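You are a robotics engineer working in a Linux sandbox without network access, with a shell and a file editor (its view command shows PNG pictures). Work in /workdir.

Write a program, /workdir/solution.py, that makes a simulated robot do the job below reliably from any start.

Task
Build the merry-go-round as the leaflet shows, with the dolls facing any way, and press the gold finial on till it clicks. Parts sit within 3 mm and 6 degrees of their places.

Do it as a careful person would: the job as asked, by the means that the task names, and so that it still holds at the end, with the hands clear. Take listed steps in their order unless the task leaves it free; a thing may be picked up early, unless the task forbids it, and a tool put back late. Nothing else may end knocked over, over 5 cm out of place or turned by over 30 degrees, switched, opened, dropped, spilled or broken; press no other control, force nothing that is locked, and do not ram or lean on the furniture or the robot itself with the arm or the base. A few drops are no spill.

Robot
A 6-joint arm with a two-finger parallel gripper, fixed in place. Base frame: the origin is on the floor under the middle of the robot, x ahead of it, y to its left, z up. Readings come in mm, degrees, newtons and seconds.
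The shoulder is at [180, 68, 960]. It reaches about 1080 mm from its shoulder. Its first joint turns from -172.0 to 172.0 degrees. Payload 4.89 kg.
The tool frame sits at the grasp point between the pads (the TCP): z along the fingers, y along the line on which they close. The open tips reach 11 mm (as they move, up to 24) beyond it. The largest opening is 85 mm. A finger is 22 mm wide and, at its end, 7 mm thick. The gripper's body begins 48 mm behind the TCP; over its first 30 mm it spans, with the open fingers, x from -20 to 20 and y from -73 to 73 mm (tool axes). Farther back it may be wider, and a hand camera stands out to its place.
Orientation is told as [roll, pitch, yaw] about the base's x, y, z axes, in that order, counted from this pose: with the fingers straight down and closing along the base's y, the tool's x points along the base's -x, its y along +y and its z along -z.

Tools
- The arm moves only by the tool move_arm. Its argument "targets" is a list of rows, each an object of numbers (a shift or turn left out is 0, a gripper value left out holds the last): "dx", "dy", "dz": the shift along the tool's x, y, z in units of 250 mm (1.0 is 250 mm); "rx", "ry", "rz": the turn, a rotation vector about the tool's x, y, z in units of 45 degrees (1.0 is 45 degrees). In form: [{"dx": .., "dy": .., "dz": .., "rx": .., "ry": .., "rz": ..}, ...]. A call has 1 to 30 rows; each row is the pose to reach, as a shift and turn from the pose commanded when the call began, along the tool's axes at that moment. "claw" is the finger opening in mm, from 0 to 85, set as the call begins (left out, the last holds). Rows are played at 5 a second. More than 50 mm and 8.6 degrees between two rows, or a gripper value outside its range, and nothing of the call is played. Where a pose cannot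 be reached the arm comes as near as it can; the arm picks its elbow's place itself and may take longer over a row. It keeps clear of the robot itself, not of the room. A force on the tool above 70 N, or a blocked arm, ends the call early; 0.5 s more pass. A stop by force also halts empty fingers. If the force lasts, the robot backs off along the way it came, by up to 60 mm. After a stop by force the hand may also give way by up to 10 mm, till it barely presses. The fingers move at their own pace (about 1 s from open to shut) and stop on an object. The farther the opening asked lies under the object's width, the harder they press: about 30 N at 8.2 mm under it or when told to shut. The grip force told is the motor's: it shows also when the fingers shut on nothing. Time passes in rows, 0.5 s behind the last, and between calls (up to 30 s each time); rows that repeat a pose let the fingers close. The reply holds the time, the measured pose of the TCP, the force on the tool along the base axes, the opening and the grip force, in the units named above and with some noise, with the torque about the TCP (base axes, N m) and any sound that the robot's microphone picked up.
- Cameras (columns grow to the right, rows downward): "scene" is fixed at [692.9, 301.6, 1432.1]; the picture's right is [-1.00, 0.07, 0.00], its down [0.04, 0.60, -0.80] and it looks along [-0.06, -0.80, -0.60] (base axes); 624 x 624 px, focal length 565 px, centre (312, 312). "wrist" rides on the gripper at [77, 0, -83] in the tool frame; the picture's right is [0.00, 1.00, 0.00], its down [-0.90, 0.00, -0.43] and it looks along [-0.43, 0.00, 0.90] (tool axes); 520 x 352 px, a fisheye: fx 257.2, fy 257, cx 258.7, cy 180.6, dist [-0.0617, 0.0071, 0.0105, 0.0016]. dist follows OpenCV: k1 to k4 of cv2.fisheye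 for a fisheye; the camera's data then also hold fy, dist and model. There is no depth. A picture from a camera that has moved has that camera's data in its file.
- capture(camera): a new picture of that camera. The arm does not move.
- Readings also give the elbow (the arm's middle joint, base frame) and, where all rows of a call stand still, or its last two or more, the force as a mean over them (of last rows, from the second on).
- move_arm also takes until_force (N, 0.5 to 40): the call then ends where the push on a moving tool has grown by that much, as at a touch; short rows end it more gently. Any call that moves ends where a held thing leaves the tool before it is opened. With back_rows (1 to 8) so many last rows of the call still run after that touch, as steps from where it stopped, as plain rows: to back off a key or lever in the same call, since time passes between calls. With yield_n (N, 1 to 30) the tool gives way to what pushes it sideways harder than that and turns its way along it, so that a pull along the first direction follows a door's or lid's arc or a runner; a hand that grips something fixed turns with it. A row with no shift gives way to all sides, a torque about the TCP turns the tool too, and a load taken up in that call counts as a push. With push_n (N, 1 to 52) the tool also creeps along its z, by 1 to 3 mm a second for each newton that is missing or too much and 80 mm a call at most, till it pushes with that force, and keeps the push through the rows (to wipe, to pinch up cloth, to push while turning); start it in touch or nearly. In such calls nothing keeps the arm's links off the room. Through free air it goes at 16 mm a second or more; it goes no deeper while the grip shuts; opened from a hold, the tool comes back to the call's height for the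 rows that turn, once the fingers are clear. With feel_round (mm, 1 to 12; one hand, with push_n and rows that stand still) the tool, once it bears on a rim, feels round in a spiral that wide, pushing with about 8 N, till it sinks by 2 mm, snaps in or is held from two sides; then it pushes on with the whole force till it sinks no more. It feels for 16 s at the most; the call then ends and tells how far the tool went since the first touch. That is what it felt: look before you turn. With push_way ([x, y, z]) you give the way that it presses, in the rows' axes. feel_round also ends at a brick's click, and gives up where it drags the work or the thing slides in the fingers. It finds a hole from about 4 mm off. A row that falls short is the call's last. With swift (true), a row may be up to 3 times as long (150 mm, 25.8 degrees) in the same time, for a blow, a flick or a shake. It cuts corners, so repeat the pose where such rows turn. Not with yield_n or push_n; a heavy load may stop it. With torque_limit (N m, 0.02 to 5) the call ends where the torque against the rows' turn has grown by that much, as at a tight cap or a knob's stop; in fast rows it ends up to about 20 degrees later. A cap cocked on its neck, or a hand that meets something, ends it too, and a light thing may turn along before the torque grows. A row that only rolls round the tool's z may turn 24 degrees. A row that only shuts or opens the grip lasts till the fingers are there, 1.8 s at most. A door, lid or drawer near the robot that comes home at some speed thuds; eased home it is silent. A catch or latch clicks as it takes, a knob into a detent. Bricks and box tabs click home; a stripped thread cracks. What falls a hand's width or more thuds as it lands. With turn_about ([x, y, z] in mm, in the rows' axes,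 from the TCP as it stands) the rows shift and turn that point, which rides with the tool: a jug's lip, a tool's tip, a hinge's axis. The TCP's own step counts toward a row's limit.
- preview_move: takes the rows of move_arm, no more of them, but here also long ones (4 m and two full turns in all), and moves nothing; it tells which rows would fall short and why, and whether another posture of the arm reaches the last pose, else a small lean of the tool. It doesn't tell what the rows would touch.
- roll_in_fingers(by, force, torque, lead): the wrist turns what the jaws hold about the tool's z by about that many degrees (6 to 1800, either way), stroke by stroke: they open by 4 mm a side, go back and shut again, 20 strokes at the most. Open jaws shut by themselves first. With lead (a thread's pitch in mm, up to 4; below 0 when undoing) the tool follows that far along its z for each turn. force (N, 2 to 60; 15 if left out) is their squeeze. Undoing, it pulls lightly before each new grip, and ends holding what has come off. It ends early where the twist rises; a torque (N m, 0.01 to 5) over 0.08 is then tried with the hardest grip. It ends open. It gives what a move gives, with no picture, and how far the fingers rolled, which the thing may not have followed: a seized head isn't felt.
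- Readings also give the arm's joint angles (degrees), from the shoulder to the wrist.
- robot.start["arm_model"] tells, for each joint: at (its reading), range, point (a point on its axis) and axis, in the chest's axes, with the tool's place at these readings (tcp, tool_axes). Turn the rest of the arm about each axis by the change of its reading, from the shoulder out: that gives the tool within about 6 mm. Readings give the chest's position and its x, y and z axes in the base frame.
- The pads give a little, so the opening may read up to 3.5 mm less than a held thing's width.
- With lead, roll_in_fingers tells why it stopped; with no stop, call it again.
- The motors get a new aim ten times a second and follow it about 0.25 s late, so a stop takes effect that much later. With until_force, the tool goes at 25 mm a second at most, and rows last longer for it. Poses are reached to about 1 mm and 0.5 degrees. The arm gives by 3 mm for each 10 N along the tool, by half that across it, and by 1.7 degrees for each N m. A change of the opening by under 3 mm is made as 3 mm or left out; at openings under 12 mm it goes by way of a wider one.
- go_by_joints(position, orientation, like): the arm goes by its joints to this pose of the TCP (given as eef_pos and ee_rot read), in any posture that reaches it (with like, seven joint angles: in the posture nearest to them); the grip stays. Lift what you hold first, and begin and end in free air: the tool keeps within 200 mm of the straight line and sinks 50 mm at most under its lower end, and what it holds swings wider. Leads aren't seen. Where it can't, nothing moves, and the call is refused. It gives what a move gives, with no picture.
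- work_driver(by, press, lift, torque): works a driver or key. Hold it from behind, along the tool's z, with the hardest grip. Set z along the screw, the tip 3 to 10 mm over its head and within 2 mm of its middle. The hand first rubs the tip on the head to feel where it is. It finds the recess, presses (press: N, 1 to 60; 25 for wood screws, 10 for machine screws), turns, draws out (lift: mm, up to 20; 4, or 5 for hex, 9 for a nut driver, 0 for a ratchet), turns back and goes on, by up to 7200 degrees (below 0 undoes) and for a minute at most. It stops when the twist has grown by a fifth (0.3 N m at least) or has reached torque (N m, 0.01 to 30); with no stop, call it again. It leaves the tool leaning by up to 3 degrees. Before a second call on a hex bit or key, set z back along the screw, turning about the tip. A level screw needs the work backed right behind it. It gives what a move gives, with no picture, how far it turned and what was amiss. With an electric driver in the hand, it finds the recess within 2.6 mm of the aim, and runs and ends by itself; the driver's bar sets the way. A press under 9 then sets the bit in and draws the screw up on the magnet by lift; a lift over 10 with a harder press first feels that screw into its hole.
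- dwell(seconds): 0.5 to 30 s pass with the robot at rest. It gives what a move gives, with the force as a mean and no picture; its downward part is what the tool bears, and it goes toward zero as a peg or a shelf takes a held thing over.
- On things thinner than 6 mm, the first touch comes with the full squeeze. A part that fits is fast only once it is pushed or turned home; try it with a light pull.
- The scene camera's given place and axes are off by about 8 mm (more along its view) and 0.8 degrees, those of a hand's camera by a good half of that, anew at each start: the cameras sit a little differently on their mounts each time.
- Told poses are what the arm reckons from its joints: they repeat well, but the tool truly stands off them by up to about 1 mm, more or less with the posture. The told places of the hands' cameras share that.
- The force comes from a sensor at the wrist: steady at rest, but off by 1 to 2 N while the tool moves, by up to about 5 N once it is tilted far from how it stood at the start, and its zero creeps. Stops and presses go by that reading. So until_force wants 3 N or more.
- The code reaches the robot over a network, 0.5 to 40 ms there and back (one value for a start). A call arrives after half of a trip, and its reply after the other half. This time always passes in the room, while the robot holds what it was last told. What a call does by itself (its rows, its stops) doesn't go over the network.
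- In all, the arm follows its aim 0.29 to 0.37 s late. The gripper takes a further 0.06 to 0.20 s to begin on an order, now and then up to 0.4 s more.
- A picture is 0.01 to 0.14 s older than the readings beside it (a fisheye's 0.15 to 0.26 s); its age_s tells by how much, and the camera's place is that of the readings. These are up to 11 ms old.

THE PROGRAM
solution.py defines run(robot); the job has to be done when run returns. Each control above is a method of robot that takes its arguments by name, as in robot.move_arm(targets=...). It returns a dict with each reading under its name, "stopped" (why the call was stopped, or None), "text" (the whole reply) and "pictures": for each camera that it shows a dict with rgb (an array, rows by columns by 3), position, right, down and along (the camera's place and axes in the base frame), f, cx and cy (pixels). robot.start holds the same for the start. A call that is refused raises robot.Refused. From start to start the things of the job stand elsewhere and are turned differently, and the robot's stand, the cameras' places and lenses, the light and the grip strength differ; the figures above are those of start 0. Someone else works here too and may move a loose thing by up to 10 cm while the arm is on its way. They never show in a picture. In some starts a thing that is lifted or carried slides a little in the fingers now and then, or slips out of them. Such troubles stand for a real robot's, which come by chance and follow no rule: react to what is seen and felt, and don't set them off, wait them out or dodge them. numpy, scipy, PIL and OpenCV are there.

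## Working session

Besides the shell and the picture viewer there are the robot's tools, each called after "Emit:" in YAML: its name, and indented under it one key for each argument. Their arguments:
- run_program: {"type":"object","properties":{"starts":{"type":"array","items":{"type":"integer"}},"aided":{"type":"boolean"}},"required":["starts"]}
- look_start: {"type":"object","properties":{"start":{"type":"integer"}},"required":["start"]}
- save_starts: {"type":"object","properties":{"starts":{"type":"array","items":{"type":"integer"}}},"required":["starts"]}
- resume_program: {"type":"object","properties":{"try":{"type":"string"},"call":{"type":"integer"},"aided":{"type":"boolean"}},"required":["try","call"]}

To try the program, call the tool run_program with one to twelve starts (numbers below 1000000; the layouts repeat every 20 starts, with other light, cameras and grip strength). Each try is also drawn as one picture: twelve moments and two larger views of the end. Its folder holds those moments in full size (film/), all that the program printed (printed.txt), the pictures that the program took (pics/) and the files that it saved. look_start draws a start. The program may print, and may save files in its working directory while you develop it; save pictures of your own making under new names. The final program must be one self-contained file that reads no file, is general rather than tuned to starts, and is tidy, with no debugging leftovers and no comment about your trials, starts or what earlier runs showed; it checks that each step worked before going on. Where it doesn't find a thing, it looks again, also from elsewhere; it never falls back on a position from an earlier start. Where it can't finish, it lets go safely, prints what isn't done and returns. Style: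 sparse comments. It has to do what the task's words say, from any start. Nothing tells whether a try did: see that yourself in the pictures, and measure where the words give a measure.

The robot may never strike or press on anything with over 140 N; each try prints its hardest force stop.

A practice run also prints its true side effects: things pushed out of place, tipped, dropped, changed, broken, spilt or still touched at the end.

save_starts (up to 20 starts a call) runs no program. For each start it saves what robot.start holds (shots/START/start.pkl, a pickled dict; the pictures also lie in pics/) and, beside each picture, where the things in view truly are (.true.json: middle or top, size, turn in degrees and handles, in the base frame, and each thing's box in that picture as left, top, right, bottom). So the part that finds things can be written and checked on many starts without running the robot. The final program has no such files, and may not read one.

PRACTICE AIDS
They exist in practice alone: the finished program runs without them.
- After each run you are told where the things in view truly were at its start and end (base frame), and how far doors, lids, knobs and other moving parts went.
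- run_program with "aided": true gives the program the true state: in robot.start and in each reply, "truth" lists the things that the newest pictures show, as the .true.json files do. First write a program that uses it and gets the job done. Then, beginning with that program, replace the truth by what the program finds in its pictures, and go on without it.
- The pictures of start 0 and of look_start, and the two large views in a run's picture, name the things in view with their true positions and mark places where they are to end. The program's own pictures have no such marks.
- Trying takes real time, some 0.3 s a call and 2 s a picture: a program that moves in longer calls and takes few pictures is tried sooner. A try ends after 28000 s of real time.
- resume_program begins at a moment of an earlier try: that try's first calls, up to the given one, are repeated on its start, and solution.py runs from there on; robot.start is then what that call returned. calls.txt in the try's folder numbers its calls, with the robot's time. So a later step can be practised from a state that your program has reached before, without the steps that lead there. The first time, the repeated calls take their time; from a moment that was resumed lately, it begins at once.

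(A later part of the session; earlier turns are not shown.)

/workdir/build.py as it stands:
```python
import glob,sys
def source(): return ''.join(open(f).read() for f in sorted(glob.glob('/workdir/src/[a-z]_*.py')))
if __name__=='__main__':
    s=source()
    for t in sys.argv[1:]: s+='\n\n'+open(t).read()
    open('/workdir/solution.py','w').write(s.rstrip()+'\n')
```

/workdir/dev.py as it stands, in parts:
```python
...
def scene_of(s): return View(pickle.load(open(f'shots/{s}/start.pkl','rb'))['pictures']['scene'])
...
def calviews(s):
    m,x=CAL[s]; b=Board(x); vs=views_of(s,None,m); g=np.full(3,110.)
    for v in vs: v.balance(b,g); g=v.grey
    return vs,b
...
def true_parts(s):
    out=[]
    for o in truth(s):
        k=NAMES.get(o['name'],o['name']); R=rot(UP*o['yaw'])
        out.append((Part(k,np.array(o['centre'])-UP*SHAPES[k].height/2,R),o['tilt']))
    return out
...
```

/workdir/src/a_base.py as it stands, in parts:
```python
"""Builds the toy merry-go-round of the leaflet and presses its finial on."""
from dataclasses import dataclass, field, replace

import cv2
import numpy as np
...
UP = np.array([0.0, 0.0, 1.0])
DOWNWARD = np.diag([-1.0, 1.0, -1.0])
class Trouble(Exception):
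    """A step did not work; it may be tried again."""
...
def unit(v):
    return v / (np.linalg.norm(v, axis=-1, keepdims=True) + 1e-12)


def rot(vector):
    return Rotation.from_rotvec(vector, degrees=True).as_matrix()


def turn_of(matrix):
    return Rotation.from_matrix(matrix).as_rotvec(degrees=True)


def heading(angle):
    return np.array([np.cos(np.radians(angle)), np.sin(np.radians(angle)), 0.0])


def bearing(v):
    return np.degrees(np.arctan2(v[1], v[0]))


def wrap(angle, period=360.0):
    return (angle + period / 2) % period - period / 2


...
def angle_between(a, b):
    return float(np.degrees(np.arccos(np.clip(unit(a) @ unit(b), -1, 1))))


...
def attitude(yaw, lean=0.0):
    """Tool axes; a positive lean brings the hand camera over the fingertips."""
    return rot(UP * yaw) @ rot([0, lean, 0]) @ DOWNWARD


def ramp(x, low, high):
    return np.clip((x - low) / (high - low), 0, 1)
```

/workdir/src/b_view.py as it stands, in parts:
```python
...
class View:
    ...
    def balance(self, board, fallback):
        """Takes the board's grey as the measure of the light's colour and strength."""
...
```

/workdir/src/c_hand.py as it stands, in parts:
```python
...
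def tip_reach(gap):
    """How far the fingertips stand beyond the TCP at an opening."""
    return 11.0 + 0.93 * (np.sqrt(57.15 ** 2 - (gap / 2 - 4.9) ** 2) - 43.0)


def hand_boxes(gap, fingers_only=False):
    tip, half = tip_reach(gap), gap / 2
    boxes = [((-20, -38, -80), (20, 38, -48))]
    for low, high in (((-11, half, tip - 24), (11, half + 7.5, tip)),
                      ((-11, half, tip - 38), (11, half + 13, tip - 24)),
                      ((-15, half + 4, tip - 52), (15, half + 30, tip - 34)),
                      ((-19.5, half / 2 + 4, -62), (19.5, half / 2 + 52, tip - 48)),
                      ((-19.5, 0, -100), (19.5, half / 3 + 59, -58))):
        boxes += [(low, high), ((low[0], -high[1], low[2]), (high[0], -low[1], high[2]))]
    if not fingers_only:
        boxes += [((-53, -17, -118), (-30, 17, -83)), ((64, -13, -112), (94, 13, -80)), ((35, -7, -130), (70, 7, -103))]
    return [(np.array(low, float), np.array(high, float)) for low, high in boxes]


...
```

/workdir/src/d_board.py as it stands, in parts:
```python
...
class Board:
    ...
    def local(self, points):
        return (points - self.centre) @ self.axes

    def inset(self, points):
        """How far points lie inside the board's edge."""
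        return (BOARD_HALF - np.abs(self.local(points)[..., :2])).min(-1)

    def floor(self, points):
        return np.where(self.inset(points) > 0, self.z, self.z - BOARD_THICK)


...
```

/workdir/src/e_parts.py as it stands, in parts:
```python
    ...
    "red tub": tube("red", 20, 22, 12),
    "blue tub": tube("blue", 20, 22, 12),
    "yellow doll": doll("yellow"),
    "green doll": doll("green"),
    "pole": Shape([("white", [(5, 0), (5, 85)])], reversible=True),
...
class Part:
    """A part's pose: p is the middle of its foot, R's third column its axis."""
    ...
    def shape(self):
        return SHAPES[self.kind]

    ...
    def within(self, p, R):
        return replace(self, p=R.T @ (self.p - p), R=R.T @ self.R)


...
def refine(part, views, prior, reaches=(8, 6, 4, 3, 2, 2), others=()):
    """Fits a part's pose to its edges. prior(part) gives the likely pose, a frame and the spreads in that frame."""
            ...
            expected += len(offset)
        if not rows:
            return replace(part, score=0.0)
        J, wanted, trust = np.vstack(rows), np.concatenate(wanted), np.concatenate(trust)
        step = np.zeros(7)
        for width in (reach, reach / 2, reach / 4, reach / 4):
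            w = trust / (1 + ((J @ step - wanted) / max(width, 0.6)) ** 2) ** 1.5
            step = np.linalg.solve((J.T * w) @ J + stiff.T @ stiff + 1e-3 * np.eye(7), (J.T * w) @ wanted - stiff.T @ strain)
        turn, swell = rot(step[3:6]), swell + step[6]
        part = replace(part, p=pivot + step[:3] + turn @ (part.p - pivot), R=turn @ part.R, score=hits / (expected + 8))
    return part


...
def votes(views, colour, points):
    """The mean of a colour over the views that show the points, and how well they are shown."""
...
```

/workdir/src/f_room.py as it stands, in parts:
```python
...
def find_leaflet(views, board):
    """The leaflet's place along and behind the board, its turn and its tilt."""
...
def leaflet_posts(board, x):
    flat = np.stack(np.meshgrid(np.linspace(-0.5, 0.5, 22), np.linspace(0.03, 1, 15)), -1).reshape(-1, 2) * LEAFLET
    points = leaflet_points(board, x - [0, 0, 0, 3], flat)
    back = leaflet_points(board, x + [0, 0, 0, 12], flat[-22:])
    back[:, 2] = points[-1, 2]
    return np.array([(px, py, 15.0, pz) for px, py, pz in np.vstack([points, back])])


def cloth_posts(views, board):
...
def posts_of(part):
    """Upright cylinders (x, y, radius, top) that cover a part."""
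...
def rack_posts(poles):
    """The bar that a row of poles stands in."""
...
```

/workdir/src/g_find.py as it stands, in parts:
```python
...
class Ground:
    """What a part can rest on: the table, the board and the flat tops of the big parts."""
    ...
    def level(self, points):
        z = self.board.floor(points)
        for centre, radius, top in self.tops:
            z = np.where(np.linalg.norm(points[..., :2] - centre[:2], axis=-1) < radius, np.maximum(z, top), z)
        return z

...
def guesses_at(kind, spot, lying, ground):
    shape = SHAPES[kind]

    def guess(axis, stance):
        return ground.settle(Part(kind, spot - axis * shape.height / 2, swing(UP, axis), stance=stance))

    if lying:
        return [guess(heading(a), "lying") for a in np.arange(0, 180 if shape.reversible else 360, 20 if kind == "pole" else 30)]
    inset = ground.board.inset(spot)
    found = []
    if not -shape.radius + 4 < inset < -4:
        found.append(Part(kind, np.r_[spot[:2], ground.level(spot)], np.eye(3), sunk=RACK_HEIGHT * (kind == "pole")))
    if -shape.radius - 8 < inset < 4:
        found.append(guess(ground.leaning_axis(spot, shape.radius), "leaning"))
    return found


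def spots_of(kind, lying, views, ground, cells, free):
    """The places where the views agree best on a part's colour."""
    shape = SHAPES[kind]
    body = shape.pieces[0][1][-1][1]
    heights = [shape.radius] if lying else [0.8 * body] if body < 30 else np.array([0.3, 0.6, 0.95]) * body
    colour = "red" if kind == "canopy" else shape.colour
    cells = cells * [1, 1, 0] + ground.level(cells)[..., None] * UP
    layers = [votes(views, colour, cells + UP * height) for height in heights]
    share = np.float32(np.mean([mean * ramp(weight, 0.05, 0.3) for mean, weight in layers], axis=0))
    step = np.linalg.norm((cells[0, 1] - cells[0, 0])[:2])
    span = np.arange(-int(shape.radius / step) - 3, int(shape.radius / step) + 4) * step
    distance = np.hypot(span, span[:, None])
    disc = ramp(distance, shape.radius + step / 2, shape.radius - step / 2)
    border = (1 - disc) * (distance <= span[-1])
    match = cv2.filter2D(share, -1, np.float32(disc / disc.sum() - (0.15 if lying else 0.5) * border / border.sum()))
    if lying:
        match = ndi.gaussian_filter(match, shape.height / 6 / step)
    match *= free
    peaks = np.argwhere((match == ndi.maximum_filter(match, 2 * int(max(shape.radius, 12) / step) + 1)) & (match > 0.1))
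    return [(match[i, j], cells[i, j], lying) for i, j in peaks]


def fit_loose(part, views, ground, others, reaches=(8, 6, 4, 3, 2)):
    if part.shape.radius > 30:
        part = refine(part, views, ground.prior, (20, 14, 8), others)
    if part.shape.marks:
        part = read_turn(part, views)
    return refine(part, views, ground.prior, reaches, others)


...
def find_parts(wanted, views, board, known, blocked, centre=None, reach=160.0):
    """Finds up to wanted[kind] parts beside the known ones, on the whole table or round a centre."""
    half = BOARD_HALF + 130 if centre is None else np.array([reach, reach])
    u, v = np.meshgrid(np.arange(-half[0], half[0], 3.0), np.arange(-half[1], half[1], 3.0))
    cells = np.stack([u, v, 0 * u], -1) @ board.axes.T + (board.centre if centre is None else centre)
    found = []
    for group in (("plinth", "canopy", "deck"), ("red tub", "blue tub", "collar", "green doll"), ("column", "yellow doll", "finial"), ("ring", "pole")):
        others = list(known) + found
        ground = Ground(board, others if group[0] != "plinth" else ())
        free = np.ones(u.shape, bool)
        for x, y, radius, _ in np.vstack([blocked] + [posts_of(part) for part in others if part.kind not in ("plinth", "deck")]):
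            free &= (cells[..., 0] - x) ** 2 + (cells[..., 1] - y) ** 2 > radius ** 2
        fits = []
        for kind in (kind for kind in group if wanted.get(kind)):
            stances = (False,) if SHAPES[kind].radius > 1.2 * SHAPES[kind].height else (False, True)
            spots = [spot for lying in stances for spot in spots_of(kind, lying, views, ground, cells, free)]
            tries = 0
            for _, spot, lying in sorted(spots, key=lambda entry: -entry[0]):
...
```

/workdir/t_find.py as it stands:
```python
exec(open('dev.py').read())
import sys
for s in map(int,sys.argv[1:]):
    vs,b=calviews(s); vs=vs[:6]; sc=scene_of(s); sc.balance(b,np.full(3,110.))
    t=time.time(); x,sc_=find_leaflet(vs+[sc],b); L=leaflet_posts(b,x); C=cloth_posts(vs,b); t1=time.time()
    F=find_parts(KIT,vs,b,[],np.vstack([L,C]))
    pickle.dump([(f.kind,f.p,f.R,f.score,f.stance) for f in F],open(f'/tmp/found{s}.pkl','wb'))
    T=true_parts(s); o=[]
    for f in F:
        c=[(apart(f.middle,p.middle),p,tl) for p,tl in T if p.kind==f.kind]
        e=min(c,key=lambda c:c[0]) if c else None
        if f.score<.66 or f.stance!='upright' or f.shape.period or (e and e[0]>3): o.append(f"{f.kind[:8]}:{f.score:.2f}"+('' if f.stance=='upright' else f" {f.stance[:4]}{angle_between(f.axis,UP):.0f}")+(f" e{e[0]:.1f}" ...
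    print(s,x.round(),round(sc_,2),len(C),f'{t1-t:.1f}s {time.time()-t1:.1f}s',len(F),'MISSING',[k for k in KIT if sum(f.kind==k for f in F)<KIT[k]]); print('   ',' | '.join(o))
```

View /workdir/v/a.png

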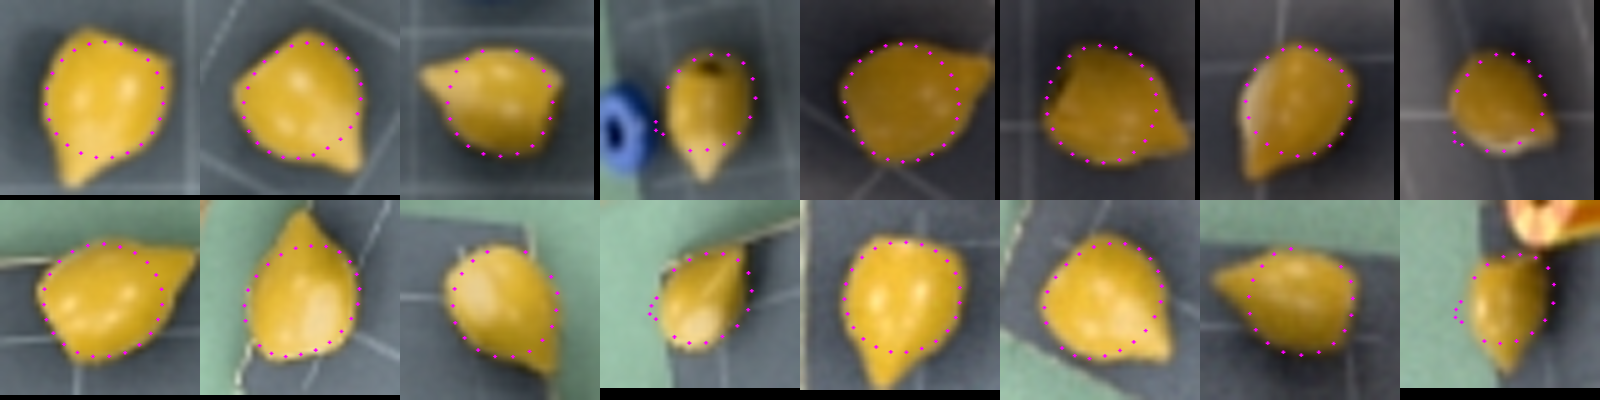

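```bash
cd /workdir && cat > /tmp/a.py <<'E'
exec(open('dev.py').read())
_f=fit_loose
def fit_loose(p,v,g,o,*a):
    f=_f(p,v,g,o,*a); print('   ',p.kind,p.stance,b.local(f.middle).round(),round(p.score,2),round(f.score,2),round(angle_between(f.axis,UP))); return f
for s in (8,4):
    vs,b=calviews(s); vs=vs[:6]
    print([(p.kind,b.local(p.middle).round()[:2]) for p,t in true_parts(s) if p.kind in('column','yellow doll')])
    F=find_parts({'column':1,'yellow doll':2,'finial':1},vs,b,[],np.zeros((0,4)))
    print([(f.kind,round(f.score,2)) for f in F])
E
python3 /tmp/a.py
```

```text
[('column', array([333., -82.])), ('yellow doll', array([  31., -104.])), ('yellow doll', array([117., -76.]))]
    column lying [-434. -231.    8.] 0.13 0.11 89
    column lying [-431. -230.    8.] 0.03 0.11 89
    column lying [-510. -231.    7.] 0.13 0.07 90
    column lying [-496. -231.    7.] 0.11 0.11 89
    column lying [-324. -283.    7.] 0.24 0.24 90
    column lying [-323. -283.    7.] 0.24 0.24 90
    column lying [-562. -263.    7.] 0.0 0.0 90
    column lying [-575. -277.    7.] 0.0 0.0 90
    column lying [-176. -281.    7.] 0.15 0.16 90
    column lying [-190. -275.    7.] 0.09 0.15 90
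    column lying [  42. -231.    7.] 0.23 0.24 90
    column lying [  42. -231.    7.] 0.22 0.24 90
    column lying [-550.  -44.    7.] 0.05 0.06 90
    column lying [-550.   -8.    7.] 0.03 0.08 90
    column lying [-533.   59.    5.] 0.17 0.27 91
    column lying [-533.   54.    6.] 0.16 0.27 90
    column lying [-534.   72.    5.] 0.26 0.3 91
    column lying [-534.   69.    5.] 0.19 0.29 91
    column lying [-551. -135.    7.] 0.06 0.07 90
    column lying [-551. -125.    7.] 0.05 0.08 90
    column lying [-159. -212.    8.] 0.24 0.3 91
    column lying [-159. -212.    7.] 0.23 0.27 91
    yellow doll lying [-332. -291.    3.] 0.14 0.11 90
    yellow doll lying [-344. -291.    3.] 0.14 0.17 90
    yellow doll lying [-434. -222.    3.] 0.1 0.1 90
    yellow doll lying [-419. -224.    3.] 0.1 0.11 90
    yellow doll lying [-437. -304.    3.] 0.04 0.08 90
    yellow doll lying [-436. -302.    3.] 0.04 0.06 90
    yellow doll lying [-497. -231.    3.] 0.17 0.07 90
    yellow doll lying [-505. -230.    3.] 0.14 0.11 89
    yellow doll lying [-577. -281.    3.] 0.0 0.0 90
    yellow doll lying [-562. -282.    3.] 0.0 0.0 90
    yellow doll lying [  41. -227.    3.] 0.2 0.18 90
    yellow doll lying [  46. -230.    3.] 0.19 0.22 90
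    yellow doll lying [-177. -283.    3.] 0.19 0.17 90
    yellow doll lying [-171. -288.    3.] 0.15 0.22 90
    yellow doll upright [  33. -104.   28.] 0.81 0.86 1
    yellow doll lying [-530.   31.    2.] 0.22 0.32 90
    yellow doll lying [-531.   55.    1.] 0.21 0.3 91
    yellow doll lying [-550.  -22.    3.] 0.09 0.05 90
    yellow doll lying [-553.  -22.    3.] 0.07 0.08 90
    yellow doll lying [349. -83.  12.] 0.19 0.2 91
    yellow doll lying [345. -90.  15.] 0.17 0.23 89
    yellow doll lying [-530.   77.    2.] 0.24 0.26 89
    yellow doll lying [-529.   83.    1.] 0.24 0.23 90
    finial lying [-558. -281.    5.] 0.0 0.0 90
    finial lying [-555. -278.    5.] 0.0 0.0 90
    finial lying [-392. -208.    5.] 0.14 0.31 96
    finial lying [-412. -219.    5.] 0.12 0.09 91
    finial lying [-483. -210.    5.] 0.21 0.23 91
    finial lying [-481. -210.    5.] 0.2 0.23 92
    finial lying [-307. -223.    5.] 0.12 0.2 90
    finial lying [-317. -276.    6.] 0.11 0.08 88
    finial lying [-355. -277.    5.] 0.12 0.13 89
    finial lying [-351. -286.    5.] 0.1 0.13 87
    finial lying [-360. -276.    5.] 0.08 0.11 92
    finial lying [-364. -276.    5.] 0.07 0.11 92
    finial lying [-434. -272.    5.] 0.09 0.0 90
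    finial lying [-446. -241.    5.] 0.08 0.11 93
    finial lying [-420. -314.    5.] 0.14 0.16 91
    finial lying [-423. -314.    6.] 0.11 0.11 90
    finial lying [  42. -241.    5.] 0.18 0.17 89
    finial lying [  42. -241.    5.] 0.13 0.17 89
    finial lying [-172. -280.    5.] 0.24 0.31 99
    finial lying [-182. -291.    4.] 0.22 0.29 104
    finial upright [330.  38.  18.] 0.54 0.54 0
[('yellow doll', np.float64(0.86)), ('finial', np.float64(0.54))]
[('column', array([466.,  11.])), ('yellow doll', array([-35., 146.])), ('yellow doll', array([261., -76.]))]
    column lying [-435. -256.    7.] 0.04 0.0 90
    column lying [-426. -289.    7.] 0.03 0.1 90
    column lying [-332. -277.    7.] 0.21 0.28 90
    column lying [-332. -277.    7.] 0.18 0.28 90
    column lying [-190. -269.    7.] 0.14 0.2 90
    column lying [-204. -293.    7.] 0.12 0.11 90
    column lying [  86. -232.    7.] 0.08 0.08 90
    column lying [  32. -226.    7.] 0.08 0.2 90
    column lying [-248. -300.    7.] 0.0 0.0 90
    column lying [-248. -300.    7.] 0.0 0.0 90
    column lying [465.  11.   7.] 0.66 0.77 88
    column lying [465.  11.   7.] 0.58 0.77 88
    yellow doll lying [-443. -260.    3.] 0.05 0.08 90
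    yellow doll lying [-419. -267.    3.] 0.03 0.03 90
    yellow doll lying [-339. -283.    3.] 0.18 0.18 90
    yellow doll lying [-325. -265.    3.] 0.15 0.11 90
    yellow doll lying [-185. -293.    3.] 0.2 0.22 90
    yellow doll lying [-185. -283.    3.] 0.19 0.22 90
    yellow doll lying [  52. -247.    3.] 0.11 0.17 90
    yellow doll lying [  29. -223.    3.] 0.1 0.14 90
    yellow doll lying [-409. -229.    3.] 0.13 0.1 90
    yellow doll lying [-417. -225.    3.] 0.13 0.14 90
    yellow doll upright [367. -73.  29.] 0.42 0.31 0
    yellow doll upright [261. -75.  28.] 0.78 0.79 0
    yellow doll lying [-256. -303.    3.] 0.05 0.05 90
    yellow doll lying [-238. -301.    3.] 0.05 0.02 90
    yellow doll upright [-185. -263.   20.] 0.18 0.17 0
    yellow doll leaning [454.   6.  21.] 0.35 0.3 17
    yellow doll upright [-540. -270.   20.] 0.06 0.05 0
    yellow doll lying [368. -87.  12.] 0.23 0.21 91
    yellow doll lying [374. -56.  13.] 0.21 0.29 92
    finial lying [-326. -284.    5.] 0.19 0.14 97
    finial lying [-337. -280.    6.] 0.19 0.11 91
    finial lying [-413. -258.    5.] 0.14 0.15 89
    finial lying [-405. -249.    5.] 0.08 0.03 90
    finial lying [-186. -285.    5.] 0.25 0.24 100
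    finial lying [-186. -287.    4.] 0.17 0.26 90
    finial lying [-300. -284.    6.] 0.21 0.22 85
    finial lying [-300. -287.    5.] 0.19 0.21 95
    finial lying [  39. -215.    5.] 0.16 0.11 95
    finial lying [  39. -215.    5.] 0.15 0.11 94
    finial upright [368. -71.  18.] 0.61 0.61 0
    finial lying [-492. -210.    4.] 0.24 0.27 94
    finial lying [-492. -209.    5.] 0.24 0.23 91
    finial lying [-413. -210.    5.] 0.23 0.27 92
    finial lying [-414. -210.    4.] 0.22 0.24 96
    finial lying [-536. -266.    5.] 0.04 0.12 90
    finial lying [-535. -265.    5.] 0.03 0.03 90
    finial lying [441.   9.   8.] 0.42 0.46 75
    finial lying [441.   8.   7.] 0.39 0.4 75
    finial lying [-551. -266.    5.] 0.11 0.04 90
    finial lying [-572. -270.    5.] 0.1 0.05 89
[('yellow doll', np.float64(0.79)), ('column', np.float64(0.77)), ('finial', np.float64(0.61))]
```

```bash
cd /workdir && python3 - <<'E'
s=open('src/g_find.py').read()
old=s[s.index("    span = np.arange(-int(shape.radius"):s.index("    match *= free")]
new='''    extent = max(shape.radius, shape.height / 2) if lying else shape.radius
    span = np.arange(-int(extent / step) - 3, int(extent / step) + 4) * step
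    distance = np.hypot(span, span[:, None])
    disc = ramp(distance, shape.radius + step / 2, shape.radius - step / 2)
    border = (distance > extent + step / 2) * (distance <= span[-1])
    match = cv2.filter2D(share, -1, np.float32(disc / disc.sum() - 0.8 * border / border.sum()))
    if lying:
        match = ndi.gaussian_filter(match, shape.height / 8 / step)
'''
s=s.replace(old,new)
s=s.replace('''    found = []
    for group''','''    green = votes(views, "table", cells * [1, 1, 0] + (board.z - BOARD_THICK) * UP)[0]
    on_table = ndi.gaussian_filter(np.maximum(green, board.inset(cells) > 0), 8) > 0.35
    found = []
    for group''')
s=s.replace("free = np.ones(u.shape, bool)","free = on_table.copy()")
s=s.replace('''    return refine(part, views, ground.prior, reaches, others)
''','''    part = refine(part, views, ground.prior, reaches, others)
    tilt = 90 - abs(90 - angle_between(part.axis, UP))
    stance = "upright" if tilt < 5 else "leaning" if tilt < 55 and part.stance == "leaning" else "lying"
    if stance != part.stance:
        part = refine(replace(part, stance=stance), views, ground.prior, reaches[-3:], others)
    return part
''')
open('src/g_find.py','w').write(s)
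E
(python3 t_find.py 0 1 3 4 8 > /tmp/o1 & python3 t_find.py 11 12 14 16 18 > /tmp/o2; wait; cat /tmp/o1 /tmp/o2)
```

```text
0 [-71. 250.  -5.  26.] 1.17 66 0.9s 11.3s 19 MISSING []
    deck:0.81 e0.6 y-0.4 | canopy:0.79 e1.9 y-4.7 | finial:0.69 lyin96 | pole:0.70 e3.1
1 [129. 223.   3.  25.] 1.35 58 0.4s 8.5s 19 MISSING []
    deck:0.86 e0.7 y0.7 | canopy:0.81 e1.0 y-0.9 | red tub:0.83 lean16 e1.5/t17 | collar:0.79 lean43 | finial:0.85 lyin89
3 [-73. 227.  -5.  34.] 1.15 63 0.5s 8.0s 19 MISSING []
    deck:0.90 e0.7 y-0.3 | canopy:0.88 e0.8 y-5.0 | finial:0.84 lyin83 | ring:0.81 lean25 e1.4/t25
4 [ 86. 215.  -1.  30.] 1.32 61 0.5s 8.3s 19 MISSING []
    canopy:0.86 e0.7 y-4.4 | deck:0.81 e0.8 y-0.4 | red tub:0.86 lean21 e0.6/t21 | column:0.78 lyin88 e0.7/t90 | finial:0.77 lyin91 | pole:0.65 e0.3
8 [ 95. 209.   1.  29.] 1.41 58 0.5s 6.8s 19 MISSING []
    deck:0.88 e2.0 y-0.4 | canopy:0.86 e2.4 y-1.0 | red tub:0.91 lean23 e1.9/t23 | finial:0.84 lyin88
11 [-92. 230.  -8.  29.] 0.84 69 0.9s 10.4s 19 MISSING []
    deck:0.90 e0.7 y0.2 | canopy:0.88 e0.5 y-0.0 | finial:0.84 lyin90 | yellow d:0.62 lyin73 e5.9
12 [ 21. 223.   6.  31.] 1.05 67 0.8s 9.8s 19 MISSING []
    canopy:0.89 e0.8 y0.4 | deck:0.89 e1.0 y0.1 | red tub:0.87 lean20 e1.4/t19 | finial:0.79 lyin90 | column:0.75 lyin85 e1.1/t90
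14 [-30. 202.   2.  31.] 0.95 70 0.8s 11.9s 19 MISSING []
    deck:0.90 e1.0 y0.0 | canopy:0.83 e1.3 y-2.4 | red tub:0.65 lean18 e0.6/t18 | column:0.79 lyin90 e0.6/t90 | finial:0.74 lyin97 | pole:0.64 e0.7
16 [ -4. 247. -12.  28.] 1.3 65 0.4s 6.6s 19 MISSING []
    deck:0.90 e0.5 y-0.2 | canopy:0.85 e0.5 y-1.9 | red tub:0.73 lean20 e0.3/t19 | column:0.82 lyin87 e3.1/t90 | finial:0.79 lyin96
18 [ 48. 228.   8.  39.] 0.99 64 0.5s 7.4s 19 MISSING []
    canopy:0.88 e0.6 y-2.1 | deck:0.87 e0.6 y-0.0 | red tub:0.61 lean21 e1.6/t24 | finial:0.86 lyin89
```

```bash
cd /workdir
python3 - <<'E'
s=open('src/e_parts.py').read()
s=s.replace('''        turn, swell = rot(step[3:6])''','''        if not any(x or y for x, y, *_ in part.shape.rims):
            step[3:6] -= part.axis * (part.axis @ step[3:6])
        turn, swell = rot(step[3:6])''')
open('src/e_parts.py','w').write(s)
s=open('src/c_hand.py').read()
s=s.replace('''def hand_boxes(gap, fingers_only=False):
    tip, half = tip_reach(gap), gap / 2
''','''def hand_boxes(gap, fingers_only=False, tip=None):
    tip, half = tip or tip_reach(gap), gap / 2
''')
s=s.replace('''    boxes = [((-20, -38, -80), (20, 38, -48))]
''','''    boxes = []
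''')
s=s.replace('''    if not fingers_only:''','''    boxes.append(((-20, -38, -85), (20, 38, -48)))
    if not fingers_only:''')
s=s.rstrip()+'''


@lru_cache(maxsize=64)
def hand_points(gap, closing_to):
    """Points on the fingers' ends and on the rest of the hand, in the tool's frame."""
    clouds = []
    for i, (low, high) in enumerate(hand_boxes(gap, tip=tip_reach(closing_to))):
        ticks = [np.linspace(a, b, 2 + int((b - a) / (4.5 if i < 4 else 9))) for a, b in zip(low, high)]
        points = np.stack(np.meshgrid(*ticks), -1).reshape(-1, 3)
        clouds.append(points[(np.isclose(points, low) | np.isclose(points, high)).any(1)])
    barrel = [37.5 * heading(a) - depth * UP for a in range(0, 360, 15) for depth in range(85, 201, 12)]
    return np.vstack(clouds[:4]), np.vstack(clouds[4:] + [barrel])
'''
open('src/c_hand.py','w').write(s)
s=open('src/a_base.py').read()
s=s.replace("from dataclasses import dataclass, field, replace\n","from dataclasses import dataclass, field, replace\nfrom functools import lru_cache\n")
open('src/a_base.py','w').write(s)
E
cat > src/h_arm.py <<'E'


# ---------------------------------------------------------------- the arm

WRIST_BACK, LINK_RADIUS = 242.0, 58.0


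def yaw_of(R):
    return np.degrees(np.arctan2(-R[..., 0, 1], R[..., 1, 1]))


class Chain:
    """The arm's joints: which poses it reaches, and where its links are then."""

    def __init__(self, start):
        model = start["arm_model"]
        origin, axes = np.array(start["chest position"]), np.array(start["chest axes"]).T
        used = np.linalg.norm(model["axis"], axis=1) > 0.5
        self.rest, self.limits = np.array(model["at"])[used], np.array(model["range"])[used]
        self.points = np.array(model["point"])[used] @ axes.T + origin
        self.axes = unit(np.array(model["axis"])[used]) @ axes.T
        self.tcp, self.tool = axes @ model["tcp"] + origin, axes @ np.array(model["tool_axes"]).T

    def forward(self, q):
        R, t = np.tile(np.eye(3), (len(q), 1, 1)), np.zeros((len(q), 3))
        points, axes = [], []
        for j in range(6):
            points.append(R @ self.points[j] + t)
            axes.append(R @ self.axes[j])
            turn = rot(axes[j] * (q[:, j:j + 1] - self.rest[j]))
            R, t = turn @ R, np.einsum("nij,nj->ni", turn, t - points[j]) + points[j]
        return R @ self.tcp + t, R @ self.tool, np.stack(points, 1), np.stack(axes, 1)

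    def solve(self, poses):
        """For each pose: the joint angles, the degrees left to the nearest limit (below 0 if out of reach), the links."""
        p, R = np.array([pose[0] for pose in poses]), np.array([pose[1] for pose in poses])
        q = np.tile(self.rest, (len(p), 1))
        swivel = wrap(bearing((p - WRIST_BACK * R[:, :, 2] - self.points[0]).T) - bearing(self.tcp - self.points[0]))
        q[:, 0] += swivel
        q[:, 5] += swivel - yaw_of(R) + yaw_of(self.tool)
        for _ in range(14):
            at, turned, points, axes = self.forward(q)
            error = np.c_[(p - at) / 300, np.radians(turn_of(R @ turned.transpose(0, 2, 1)))]
            J = np.concatenate([np.cross(axes, at[:, None] - points) / 300, axes], 2)
            step = np.degrees(np.linalg.solve(J @ J.transpose(0, 2, 1) + 1e-4 * np.eye(6), J @ error[..., None])[..., 0])
            q += step / np.maximum(1, np.abs(step).max(1, keepdims=True) / 25)
            q[:, 2] = np.maximum(q[:, 2], 4)
        q[:, 5] = wrap(q[:, 5])
        spare = np.minimum(q - self.limits[:, 0], self.limits[:, 1] - q).min(1)
        spare = np.minimum(spare, 78 - np.abs(np.abs(q[:, 4]) - 90)) - 8
        wrist = p - WRIST_BACK * R[:, :, 2]
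        spare = np.minimum(spare, (np.linalg.norm((wrist - self.points[0])[:, :2], axis=1) - 270) / 3)
        forearm = [points[:, 3] + share * (points[:, 2] - points[:, 3]) for share in (0, 0.15, 0.3, 0.5)]
        links = np.stack([wrist, (wrist + points[:, 4]) / 2, points[:, 4], (points[:, 4] + points[:, 3]) / 2] + forearm, 1)
        return q, np.where(np.linalg.norm(error, axis=1) < 0.004, spare, -1.0), links


class Arm:
    """Plays poses as rows and keeps the pose last commanded."""

    def __init__(self, robot):
        self.robot, self.chain = robot, Chain(robot.start)
        self.read(robot.start)
        self.aim, self.claw = self.pose, self.gap

    def read(self, reply):
        self.reply, self.gap, self.force = reply, reply["finger_gap"], np.array(reply["contact_force"], float)
        self.pose = (np.array(reply["eef_pos"], float), Rotation.from_euler("xyz", reply["ee_rot"], degrees=True).as_matrix() @ DOWNWARD)

    def play(self, poses, **options):
        """Returns why the motion was stopped, or None."""
        self.claw = options.get("claw", self.claw)
        for first in range(0, len(poses), 30):
            p0, R0 = self.aim
            rows = [dict(zip(("dx", "dy", "dz", "rx", "ry", "rz"), np.r_[R0.T @ (p - p0) / 250, turn_of(R0.T @ R) / 45].tolist()))
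                    for p, R in poses[first:first + 30]]
            try:
                self.read(self.robot.move_arm(targets=rows, **options))
            except self.robot.Refused as refusal:
                raise Trouble(f"the arm refused a move: {refusal}")
            self.aim = poses[first:first + 30][-1]
            stopped = self.reply["stopped"]
            if stopped or np.linalg.norm(self.aim[0] - self.pose[0]) > 4 or "push_n" in options or "yield_n" in options:
                self.aim = self.pose
            if stopped:
                return stopped
        return None

    def line(self, p, R=None, step=40.0):
        """Poses on the straight way to a near pose."""
        p0, R0 = self.aim
        turn = np.zeros(3) if R is None else turn_of(R @ R0.T)
        count = 1 + int(max(np.linalg.norm(p - p0) / step, np.linalg.norm(turn) / 8))
        return [(p0 + (p - p0) * share, rot(turn * share) @ R0) for share in np.arange(1, count + 1) / count]

    def shift(self, by, step=40.0, **options):
        return self.play(self.line(self.aim[0] + by, step=step), **options)

    def set_claw(self, opening):
        self.play([self.aim], claw=float(np.clip(opening, 0, 85)))
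        for _ in range(3):
            before = self.gap
            self.play([self.aim])
            if abs(self.gap - before) < 0.3:
                break

    def sweep(self, start, end, delay=0.0):
        """Poses from start to end, turned the way that the last joint allows; delay shifts the turn to the end (1) or the start (-1)."""
        (p0, R0), (p1, R1) = start, end
        q = self.chain.solve([start, end])[0]
        rolled = (q[1, 0] - q[1, 5]) - (q[0, 0] - q[0, 5])
        yaw = rolled + wrap(yaw_of(R1) - yaw_of(R0) - rolled)
        tilt = turn_of(R0.T @ rot(-UP * yaw) @ R1)
        t = np.linspace(0, 1, 400)
        moved, turned = ramp(t, max(-delay, 0) * 0.5, 1 - max(delay, 0) * 0.5), ramp(t, max(delay, 0) * 0.5, 1 + min(delay, 0) * 0.5)
        effort = np.maximum(np.diff(moved) * np.linalg.norm(p1 - p0) / 42, np.diff(turned) * (abs(yaw) + 0.7 * np.linalg.norm(tilt)) / 7.8)
        effort = np.maximum(effort, np.diff(turned) * np.hypot(yaw, np.linalg.norm(tilt)) / 7.8) + 1e-6
        effort = np.r_[0, np.cumsum(effort)]
        marks = np.linspace(0, effort[-1], 2 + int(effort[-1]))
        return [(p0 + (p1 - p0) * a, rot(UP * yaw * b) @ R0 @ rot(tilt * b))
                for a, b in zip(np.interp(marks, effort, moved), np.interp(marks, effort, turned))]


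def distance_to(points, posts, board):
    """How near points come to the posts or the floor."""
    nearest = (points[:, 2] - board.floor(points)).min()
    low, high = points.min(0), points.max(0)
    posts = posts[(posts[:, 3] > low[2] - 30) & (np.maximum(low[:2] - posts[:, :2], posts[:, :2] - high[:2]).max(1) < posts[:, 2] + 30 + LINK_RADIUS)]
    if len(posts):
        points = points[points[:, 2] < posts[:, 3].max() + 30]
        side = np.hypot(points[:, :1] - posts[:, 0], points[:, 1:2] - posts[:, 1]) - posts[:, 2]
        nearest = min(nearest, np.hypot(side.clip(0), (points[:, 2:] - posts[:, 3]).clip(0)).min())
    return nearest


def gap_beside(points, posts, board):
    """The sideways room that points have; none if they touch the floor."""
    if (points[:, 2] - board.floor(points)).min() < 0.4:
        return -1.0
    posts = posts[(posts[:, 3] > points[:, 2].min() - 0.4) & (np.linalg.norm(posts[:, :2] - points[0, :2], axis=1) < posts[:, 2] + 130)]
    side = np.hypot(points[:, :1] - posts[:, 0], points[:, 1:2] - posts[:, 1]) - posts[:, 2]
    return np.where(points[:, 2:] < posts[:, 3] + 0.4, side, 30.0).min(initial=30.0)


def body_room(pose, body, links, posts, board):
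    return min(distance_to(body @ pose[1].T + pose[0], posts, board), distance_to(links - UP * LINK_RADIUS, posts + [0, 0, LINK_RADIUS, 0], board) + 4)
E
cat > src/i_grip.py <<'E'


# ---------------------------------------------------------------- choosing grips

@dataclass
class Hold:
    """How a kind is gripped: on this radius between two heights, the pads no lower than lowest, by leans in order of liking."""
    radius: float
    zone: tuple
    lowest: float
    leans: tuple


ANY_LEAN = (0, 15, -15, 30, 45, -30, 54, -40, -50, 62)
HOLDS = {
    "ring": Hold(20, (1, 8), 1.0, (54, 58, -40)),
    "deck": Hold(15, (17, 32), 17.2, (50, 55, -40)),
    "column": Hold(15, (15, 50), 12, (45, 52, 40, 60, -40, -50)),
    "red tub": Hold(20, (9, 22), 9, ANY_LEAN),
    "blue tub": Hold(20, (9, 22), 9, ANY_LEAN),
    "yellow doll": Hold(11, (14, 25), 14, ANY_LEAN),
    "green doll": Hold(11, (14, 25), 14, ANY_LEAN),
    "pole": Hold(5, (35, 65), 35, ANY_LEAN),
    "canopy": Hold(15, (38, 50), 38.2, ANY_LEAN),
    "collar": Hold(13.5, (1, 9), 1.0, ANY_LEAN),
    "finial": Hold(13.3, (8, 15), 0.0, (72, 64, 78, 55, 45, -45, -55)),
}


@dataclass
class Grip:
    """A planned grip: the tool's poses at both ends, the opening to come with and the part in the tool's frame."""
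    pick: tuple
    place: tuple
    opening: float
    held: Part
    cost: float


def seat_in_pads(kind, lean, down, drop):
    """Where the part's foot lies in the tool's frame; the pads end at most drop under the zone's middle, along down."""
    hold = HOLDS[kind]
    tip, axis = tip_reach(2 * hold.radius), attitude(0, lean)[2]
    middle = np.mean(hold.zone)
    x, z = np.meshgrid(np.arange(-16, 16.1, 0.5), np.arange(tip - 30, tip + 4, 0.5))
    spots = np.stack([x.ravel(), 0 * x.ravel(), z.ravel()], 1)
    corners = np.array([[-11, 0, tip], [11, 0, tip]])[:, None] - spots
    allowed = ((corners @ -axis).max(0) <= middle - hold.lowest) & ((corners @ down).max(0) <= drop)
    line = spots[:, None] + (np.linspace(*hold.zone, 15) - middle)[:, None] * axis
    depth = np.minimum(11 - np.abs(line[..., 0]), np.minimum(tip - line[..., 2], line[..., 2] - tip + 36))
    merit = np.sqrt(depth.clip(0, 9)).mean(1) * allowed
    return (spots[merit.argmax()] - middle * axis, merit.max()) if merit.max() > 0.5 else (None, 0.0)


def tool_for(held, goal):
    R = goal.R @ held.R.T
    return goal.p - R @ held.p, R


def pose_costs(chain, poses, openings, width, posts, board):
    """For each pose: (cost, opening, joint angles); the cost is infinite where the hand doesn't fit."""
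    out = []
    for pose, q, spare, links in zip(poses, *chain.solve(poses)):
        best = (np.inf, openings[0], q)
        for opening in openings if spare > 0 else ():
            fingers, body = hand_points(opening, width)
            beside = gap_beside(fingers @ pose[1].T + pose[0], posts, board)
            room = body_room(pose, body, links, posts, board) if beside > 1.5 else 0.0
            if room > 3.5:
                cost = 30 * np.exp(-beside / 3) + 30 * np.exp(-room / 7) + 8 * np.exp(-spare / 8) + 0.3 * (openings[0] - opening)
                best = min(best, (cost, opening, q), key=lambda entry: entry[0])
                if beside > (opening - width) / 2 - 2:
                    break
        out.append(best)
    return out


def plan_grip(chain, part, goal, leans, posts_now, posts_then, ground):
    """The best way to take a part and to set it upright at a goal, or None."""
    hold, board = HOLDS[part.kind], ground.board
    width, period = 2 * hold.radius, part.shape.period
    ends = [part]
    if part.shape.reversible:
        ends.append(replace(part, p=part.at(part.shape.height), R=part.R @ rot([180, 0, 0])))
    best = None
    for end in (end for end in ends if end.axis[2] > -0.5):
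        frame = rot(UP * bearing(end.axis)) @ rot([0, angle_between(end.axis, UP), 0])
        lying = end.axis[2] < 0.5
        for rank, lean in enumerate(leans):
            if best and best.cost < 2.0 * rank + 8:
                break
            picks, helds = [], []
            for spin in (0, 180) if lying else range(0, 360, 10):
                R = frame @ rot(UP * spin) @ attitude(0, lean)
                if R[2, 2] > -0.3:
                    continue
                centre = end.at(np.mean(hold.zone))
                sides = centre + np.outer([-1, 1], R[:, 1]) * (hold.radius + 7)
                drop = (sides[:, 2] - np.maximum(ground.level(sides), ground.level(centre) if lying else -np.inf)).min() - 1.0
                foot, merit = seat_in_pads(part.kind, lean, -R[2], drop)
                if foot is not None:
                    picks.append((end.p - R @ foot, R))
                    helds.append((end.within(*picks[-1]), merit))
            if not picks:
                continue
            costs = pose_costs(chain, picks, (width + 18, width + 10), width, posts_now, board)
            totals = [cost + 25 * abs(pick[1][2, 1]) - 3 * merit for (cost, _, _), pick, (_, merit) in zip(costs, picks, helds)]
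            known = {}
            for i in np.argsort(totals)[:10]:
                if np.isinf(totals[i]):
                    break
                held = helds[i][0] if period else replace(helds[i][0], R=attitude(0, lean).T)
                key = i if period else tuple(held.p.round(1))
                if key not in known:
                    places = [tool_for(held, replace(goal, R=goal.R @ rot(UP * turn))) for turn in np.arange(0, 360, period or 10)]
                    known[key] = list(zip(places, pose_costs(chain, places, (width + 7,), width, posts_then, board)))
                for place, (cost, _, q) in known[key]:
                    total = totals[i] + cost + 2.0 * rank + abs(q[5] - costs[i][2][5]) / 60 + 9
                    if total < (best.cost if best else np.inf):
                        best = Grip(picks[i], place, costs[i][1], held, total)
    return best
E
cat > t_plan.py <<'E'
exec(open('dev.py').read())
import sys
def stack(plinth,b):
    P=lambda k,r,a,z,yaw=0: Part(k,np.r_[(plinth.p+r*heading(b.yaw+a))[:2],b.z+z],rot(UP*b.yaw))
    return [P('ring',0,0,14),P('deck',0,0,22),P('column',0,0,54)]+[P(k,54,a,32) for k,a in(('red tub',0),('red tub',180),('blue tub',90),('blue tub',270))]+[P(k,54,a,32) for k,a in(('yellow doll',0),('yellow doll',180),('green doll',90),('green doll',270))]+[P('pole',76,a,26) for a in(45,135,225,315)]+[P('canopy',0,0,111),P('collar',0,0,161),P('finial',0,0,172)]
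def lean_of(R): return round(float(np.degrees(np.arctan2(R[2,0],-R[2,2]))))
for s in map(int,sys.argv[1:]):
    vs,b=calviews(s); vs=vs[:6]; sc=scene_of(s); sc.balance(b,np.full(3,110.))
    x,_=find_leaflet(vs+[sc],b); F=[Part(*f) for f in pickle.load(open(f'/tmp/found{s}.pkl','rb'))]
    fix=np.vstack([leaflet_posts(b,x),cloth_posts(vs,b),rack_posts([f for f in F if f.kind=='pole'])])
    ch=Chain(pickle.load(open(f'shots/{s}/start.pkl','rb')))
    built=[f for f in F if f.kind=='plinth']; loose=[f for f in F if f.kind!='plinth']; o=[]; t=time.time()
    for g in stack(built[0],b):
        p=[f for f in loose if f.kind==g.kind][0]
        now=np.vstack([fix]+[posts_of(f) for f in loose+built]); loose.remove(p); built.append(g)
        then=np.vstack([fix]+[posts_of(f) for f in loose+built])
        G=plan_grip(ch,p,g,HOLDS[g.kind].leans,now,then,Ground(b))
        o.append(g.kind[:8]+(f" {lean_of(G.pick[1])}>{lean_of(G.place[1])} y{wrap(yaw_of(G.pick[1])+45):.0f}>{wrap(yaw_of(G.place[1])+45):.0f} c{G.cost:.0f}" if G else ' NONE'))
    print(s,f'{time.time()-t:.0f}s',' | '.join(o))
E
(python3 t_plan.py 0 1 3 4 8 > /tmp/o1 & python3 t_plan.py 11 12 14 16 18 > /tmp/o2; wait; cat /tmp/o1 /tmp/o2)
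```

```text
0 30s ring 54>54 y93>130 c28 | deck 55>55 y131>131 c23 | column 45>45 y-102>-70 c36 | red tub 15>15 y-115>-130 c21 | red tub -15>-15 y-75>-90 c21 | blue tub 0>0 y88>30 c22 | blue tub 15>15 y-130>-140 c22 | yellow d NONE | yellow d NONE | green do NONE | green do NONE | pole 30>30 y175>-90 c53 | pole 15>15 y150>130 c45 | pole 45>45 y159>140 c37 | pole 45>45 y-103>-140 c36 | canopy 0>0 y11>16 c17 | collar 0>0 y-31>-0 c16 | finial -24>72 y76>130 c18
1 28s ring -40>-40 y-19>-0 c29 | deck 50>50 y-63>-50 c23 | column 44>45 y-108>-70 c36 | red tub -15>-15 y111>90 c21 | red tub -1>15 y-4>50 c23 | blue tub 15>15 y-25>-40 c21 | blue tub -15>-15 y-49>-0 c23 | yellow d NONE | yellow d NONE | green do NONE | green do NONE | pole 45>45 y-107>-90 c37 | pole 15>15 y151>120 c44 | pole 45>45 y149>120 c36 | pole 45>45 y-64>-100 c36 | canopy 0>0 y-2>-1 c17 | collar 43>0 y-90>-40 c18 | finial -17>72 y-13>60 c18
3 31s ring 30>54 y99>130 c27 | deck 55>55 y34>57 c22 | column 45>45 y179>-140 c36 | red tub -15>-15 y119>90 c21 | red tub -15>-15 y-54>-90 c21 | blue tub 15>15 y-5>-40 c21 | blue tub -15>-15 y1>-0 c23 | yellow d NONE | yellow d NONE | green do NONE | green do NONE | pole 15>15 y-24>-60 c44 | pole 45>45 y97>70 c36 | pole 45>45 y155>130 c36 | pole 45>45 y-47>-90 c36 | canopy 0>0 y-73>-68 c17 | collar 0>0 y-88>-50 c16 | finial -19>64 y-129>-70 c20
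4 31s ring -40>-40 y-17>0 c31 | deck 55>55 y130>129 c23 | column -36>52 y-83>-80 c29 | red tub -6>15 y-2>-50 c22 | red tub -15>-15 y-76>-90 c21 | blue tub 15>15 y-38>-40 c21 | blue tub -15>-15 y28>0 c21 | yellow d NONE | yellow d NONE | green do NONE | green do NONE | pole 15>15 y149>110 c44 | pole 45>45 y-58>70 c38 | pole 45>45 y151>130 c36 | pole 45>45 y-117>-150 c36 | canopy 0>0 y-24>-20 c17 | collar 0>0 y-90>-60 c16 | finial -19>72 y157>-150 c23
8 23s ring -40>-40 y28>50 c27 | deck 50>50 y-121>-122 c23 | column 45>45 y-100>-70 c36 | red tub -8>15 y-1>-50 c23 | red tub -15>-15 y-75>-90 c21 | blue tub 0>0 y-6>-30 c21 | blue tub -15>-15 y-51>-0 c22 | yellow d NONE | yellow d NONE | green do NONE | green do NONE | pole 15>15 y149>110 c44 | pole 45>45 y157>90 c37 | pole 45>45 y150>130 c36 | pole 45>45 y-115>-150 c36 | canopy 0>0 y-32>-23 c17 | collar 0>0 y-72>-40 c16 | finial -16>72 y-117>-80 c18
11 34s ring -40>-40 y-117>-90 c30 | deck 50>50 y79>26 c22 | column 45>45 y98>130 c36 | red tub -15>-15 y114>90 c21 | red tub -15>-15 y-53>-90 c21 | blue tub 15>15 y73>40 c21 | blue tub -15>-15 y-11>-0 c22 | yellow d NONE | yellow d NONE | green do NONE | green do NONE | pole 45>45 y-105>-90 c37 | pole 45>45 y107>80 c37 | pole 45>45 y150>130 c36 | pole 45>45 y-112>-150 c36 | canopy 0>0 y-12>-12 c17 | collar 0>0 y-131>-90 c16 | finial -18>72 y-63>-60 c16
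12 32s ring -40>-40 y14>50 c32 | deck 55>55 y-50>-37 c22 | column -35>60 y88>130 c39 | red tub -15>-15 y119>90 c21 | red tub 35>15 y90>50 c22 | blue tub 15>15 y70>40 c21 | blue tub 15>15 y-97>-140 c22 | yellow d NONE | yellow d NONE | green do NONE | green do NONE | pole 45>45 y-57>-90 c36 | pole 45>45 y-38>40 c37 | pole 46>45 y70>90 c38 | pole 45>45 y-47>-90 c36 | canopy 0>0 y-129>-96 c17 | collar 0>0 y-134>-100 c16 | finial -18>72 y-160>-70 c18
14 26s ring 54>54 y80>120 c24 | deck 55>55 y132>133 c23 | column NONE | red tub -15>-15 y14>90 c23 | red tub NONE | blue tub 0>0 y-4>-30 c21 | blue tub -15>-15 y12>-0 c21 | yellow d NONE | yellow d NONE | green do NONE | green do NONE | pole 45>45 y-112>-90 c37 | pole 15>15 y165>140 c45 | pole 44>45 y152>130 c37 | pole 45>45 y-112>-140 c36 | canopy 0>0 y1>-11 c17 | collar 0>0 y-92>-60 c16 | finial NONE
16 32s ring 54>54 y73>120 c25 | deck 55>55 y-38>-51 c21 | column -35>52 y-88>-80 c37 | red tub -15>-15 y121>90 c21 | red tub 35>15 y88>50 c22 | blue tub 15>15 y-12>-40 c21 | blue tub 0>0 y-128>-150 c22 | yellow d NONE | yellow d NONE | green do NONE | green do NONE | pole 15>15 y29>-10 c44 | pole 45>45 y97>70 c36 | pole 45>45 y67>90 c37 | pole 45>45 y-45>-90 c36 | canopy 0>0 y30>36 c17 | collar 0>0 y-91>-50 c16 | finial -24>72 y90>130 c18
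18 22s ring -40>-40 y-119>-90 c32 | deck 55>55 y-51>-51 c22 | column 45>45 y-94>-60 c36 | red tub -15>-15 y116>90 c21 | red tub 21>0 y84>60 c23 | blue tub 15>15 y71>40 c21 | blue tub 15>15 y-84>-140 c22 | yellow d NONE | yellow d NONE | green do NONE | green do NONE | pole 15>15 y-29>-60 c43 | pole 45>45 y105>80 c36 | pole 45>45 y149>120 c36 | pole 45>45 y-47>-90 c36 | canopy 0>0 y-3>-1 c17 | collar 0>0 y-19>10 c16 | finial -17>72 y166>-160 c19
```

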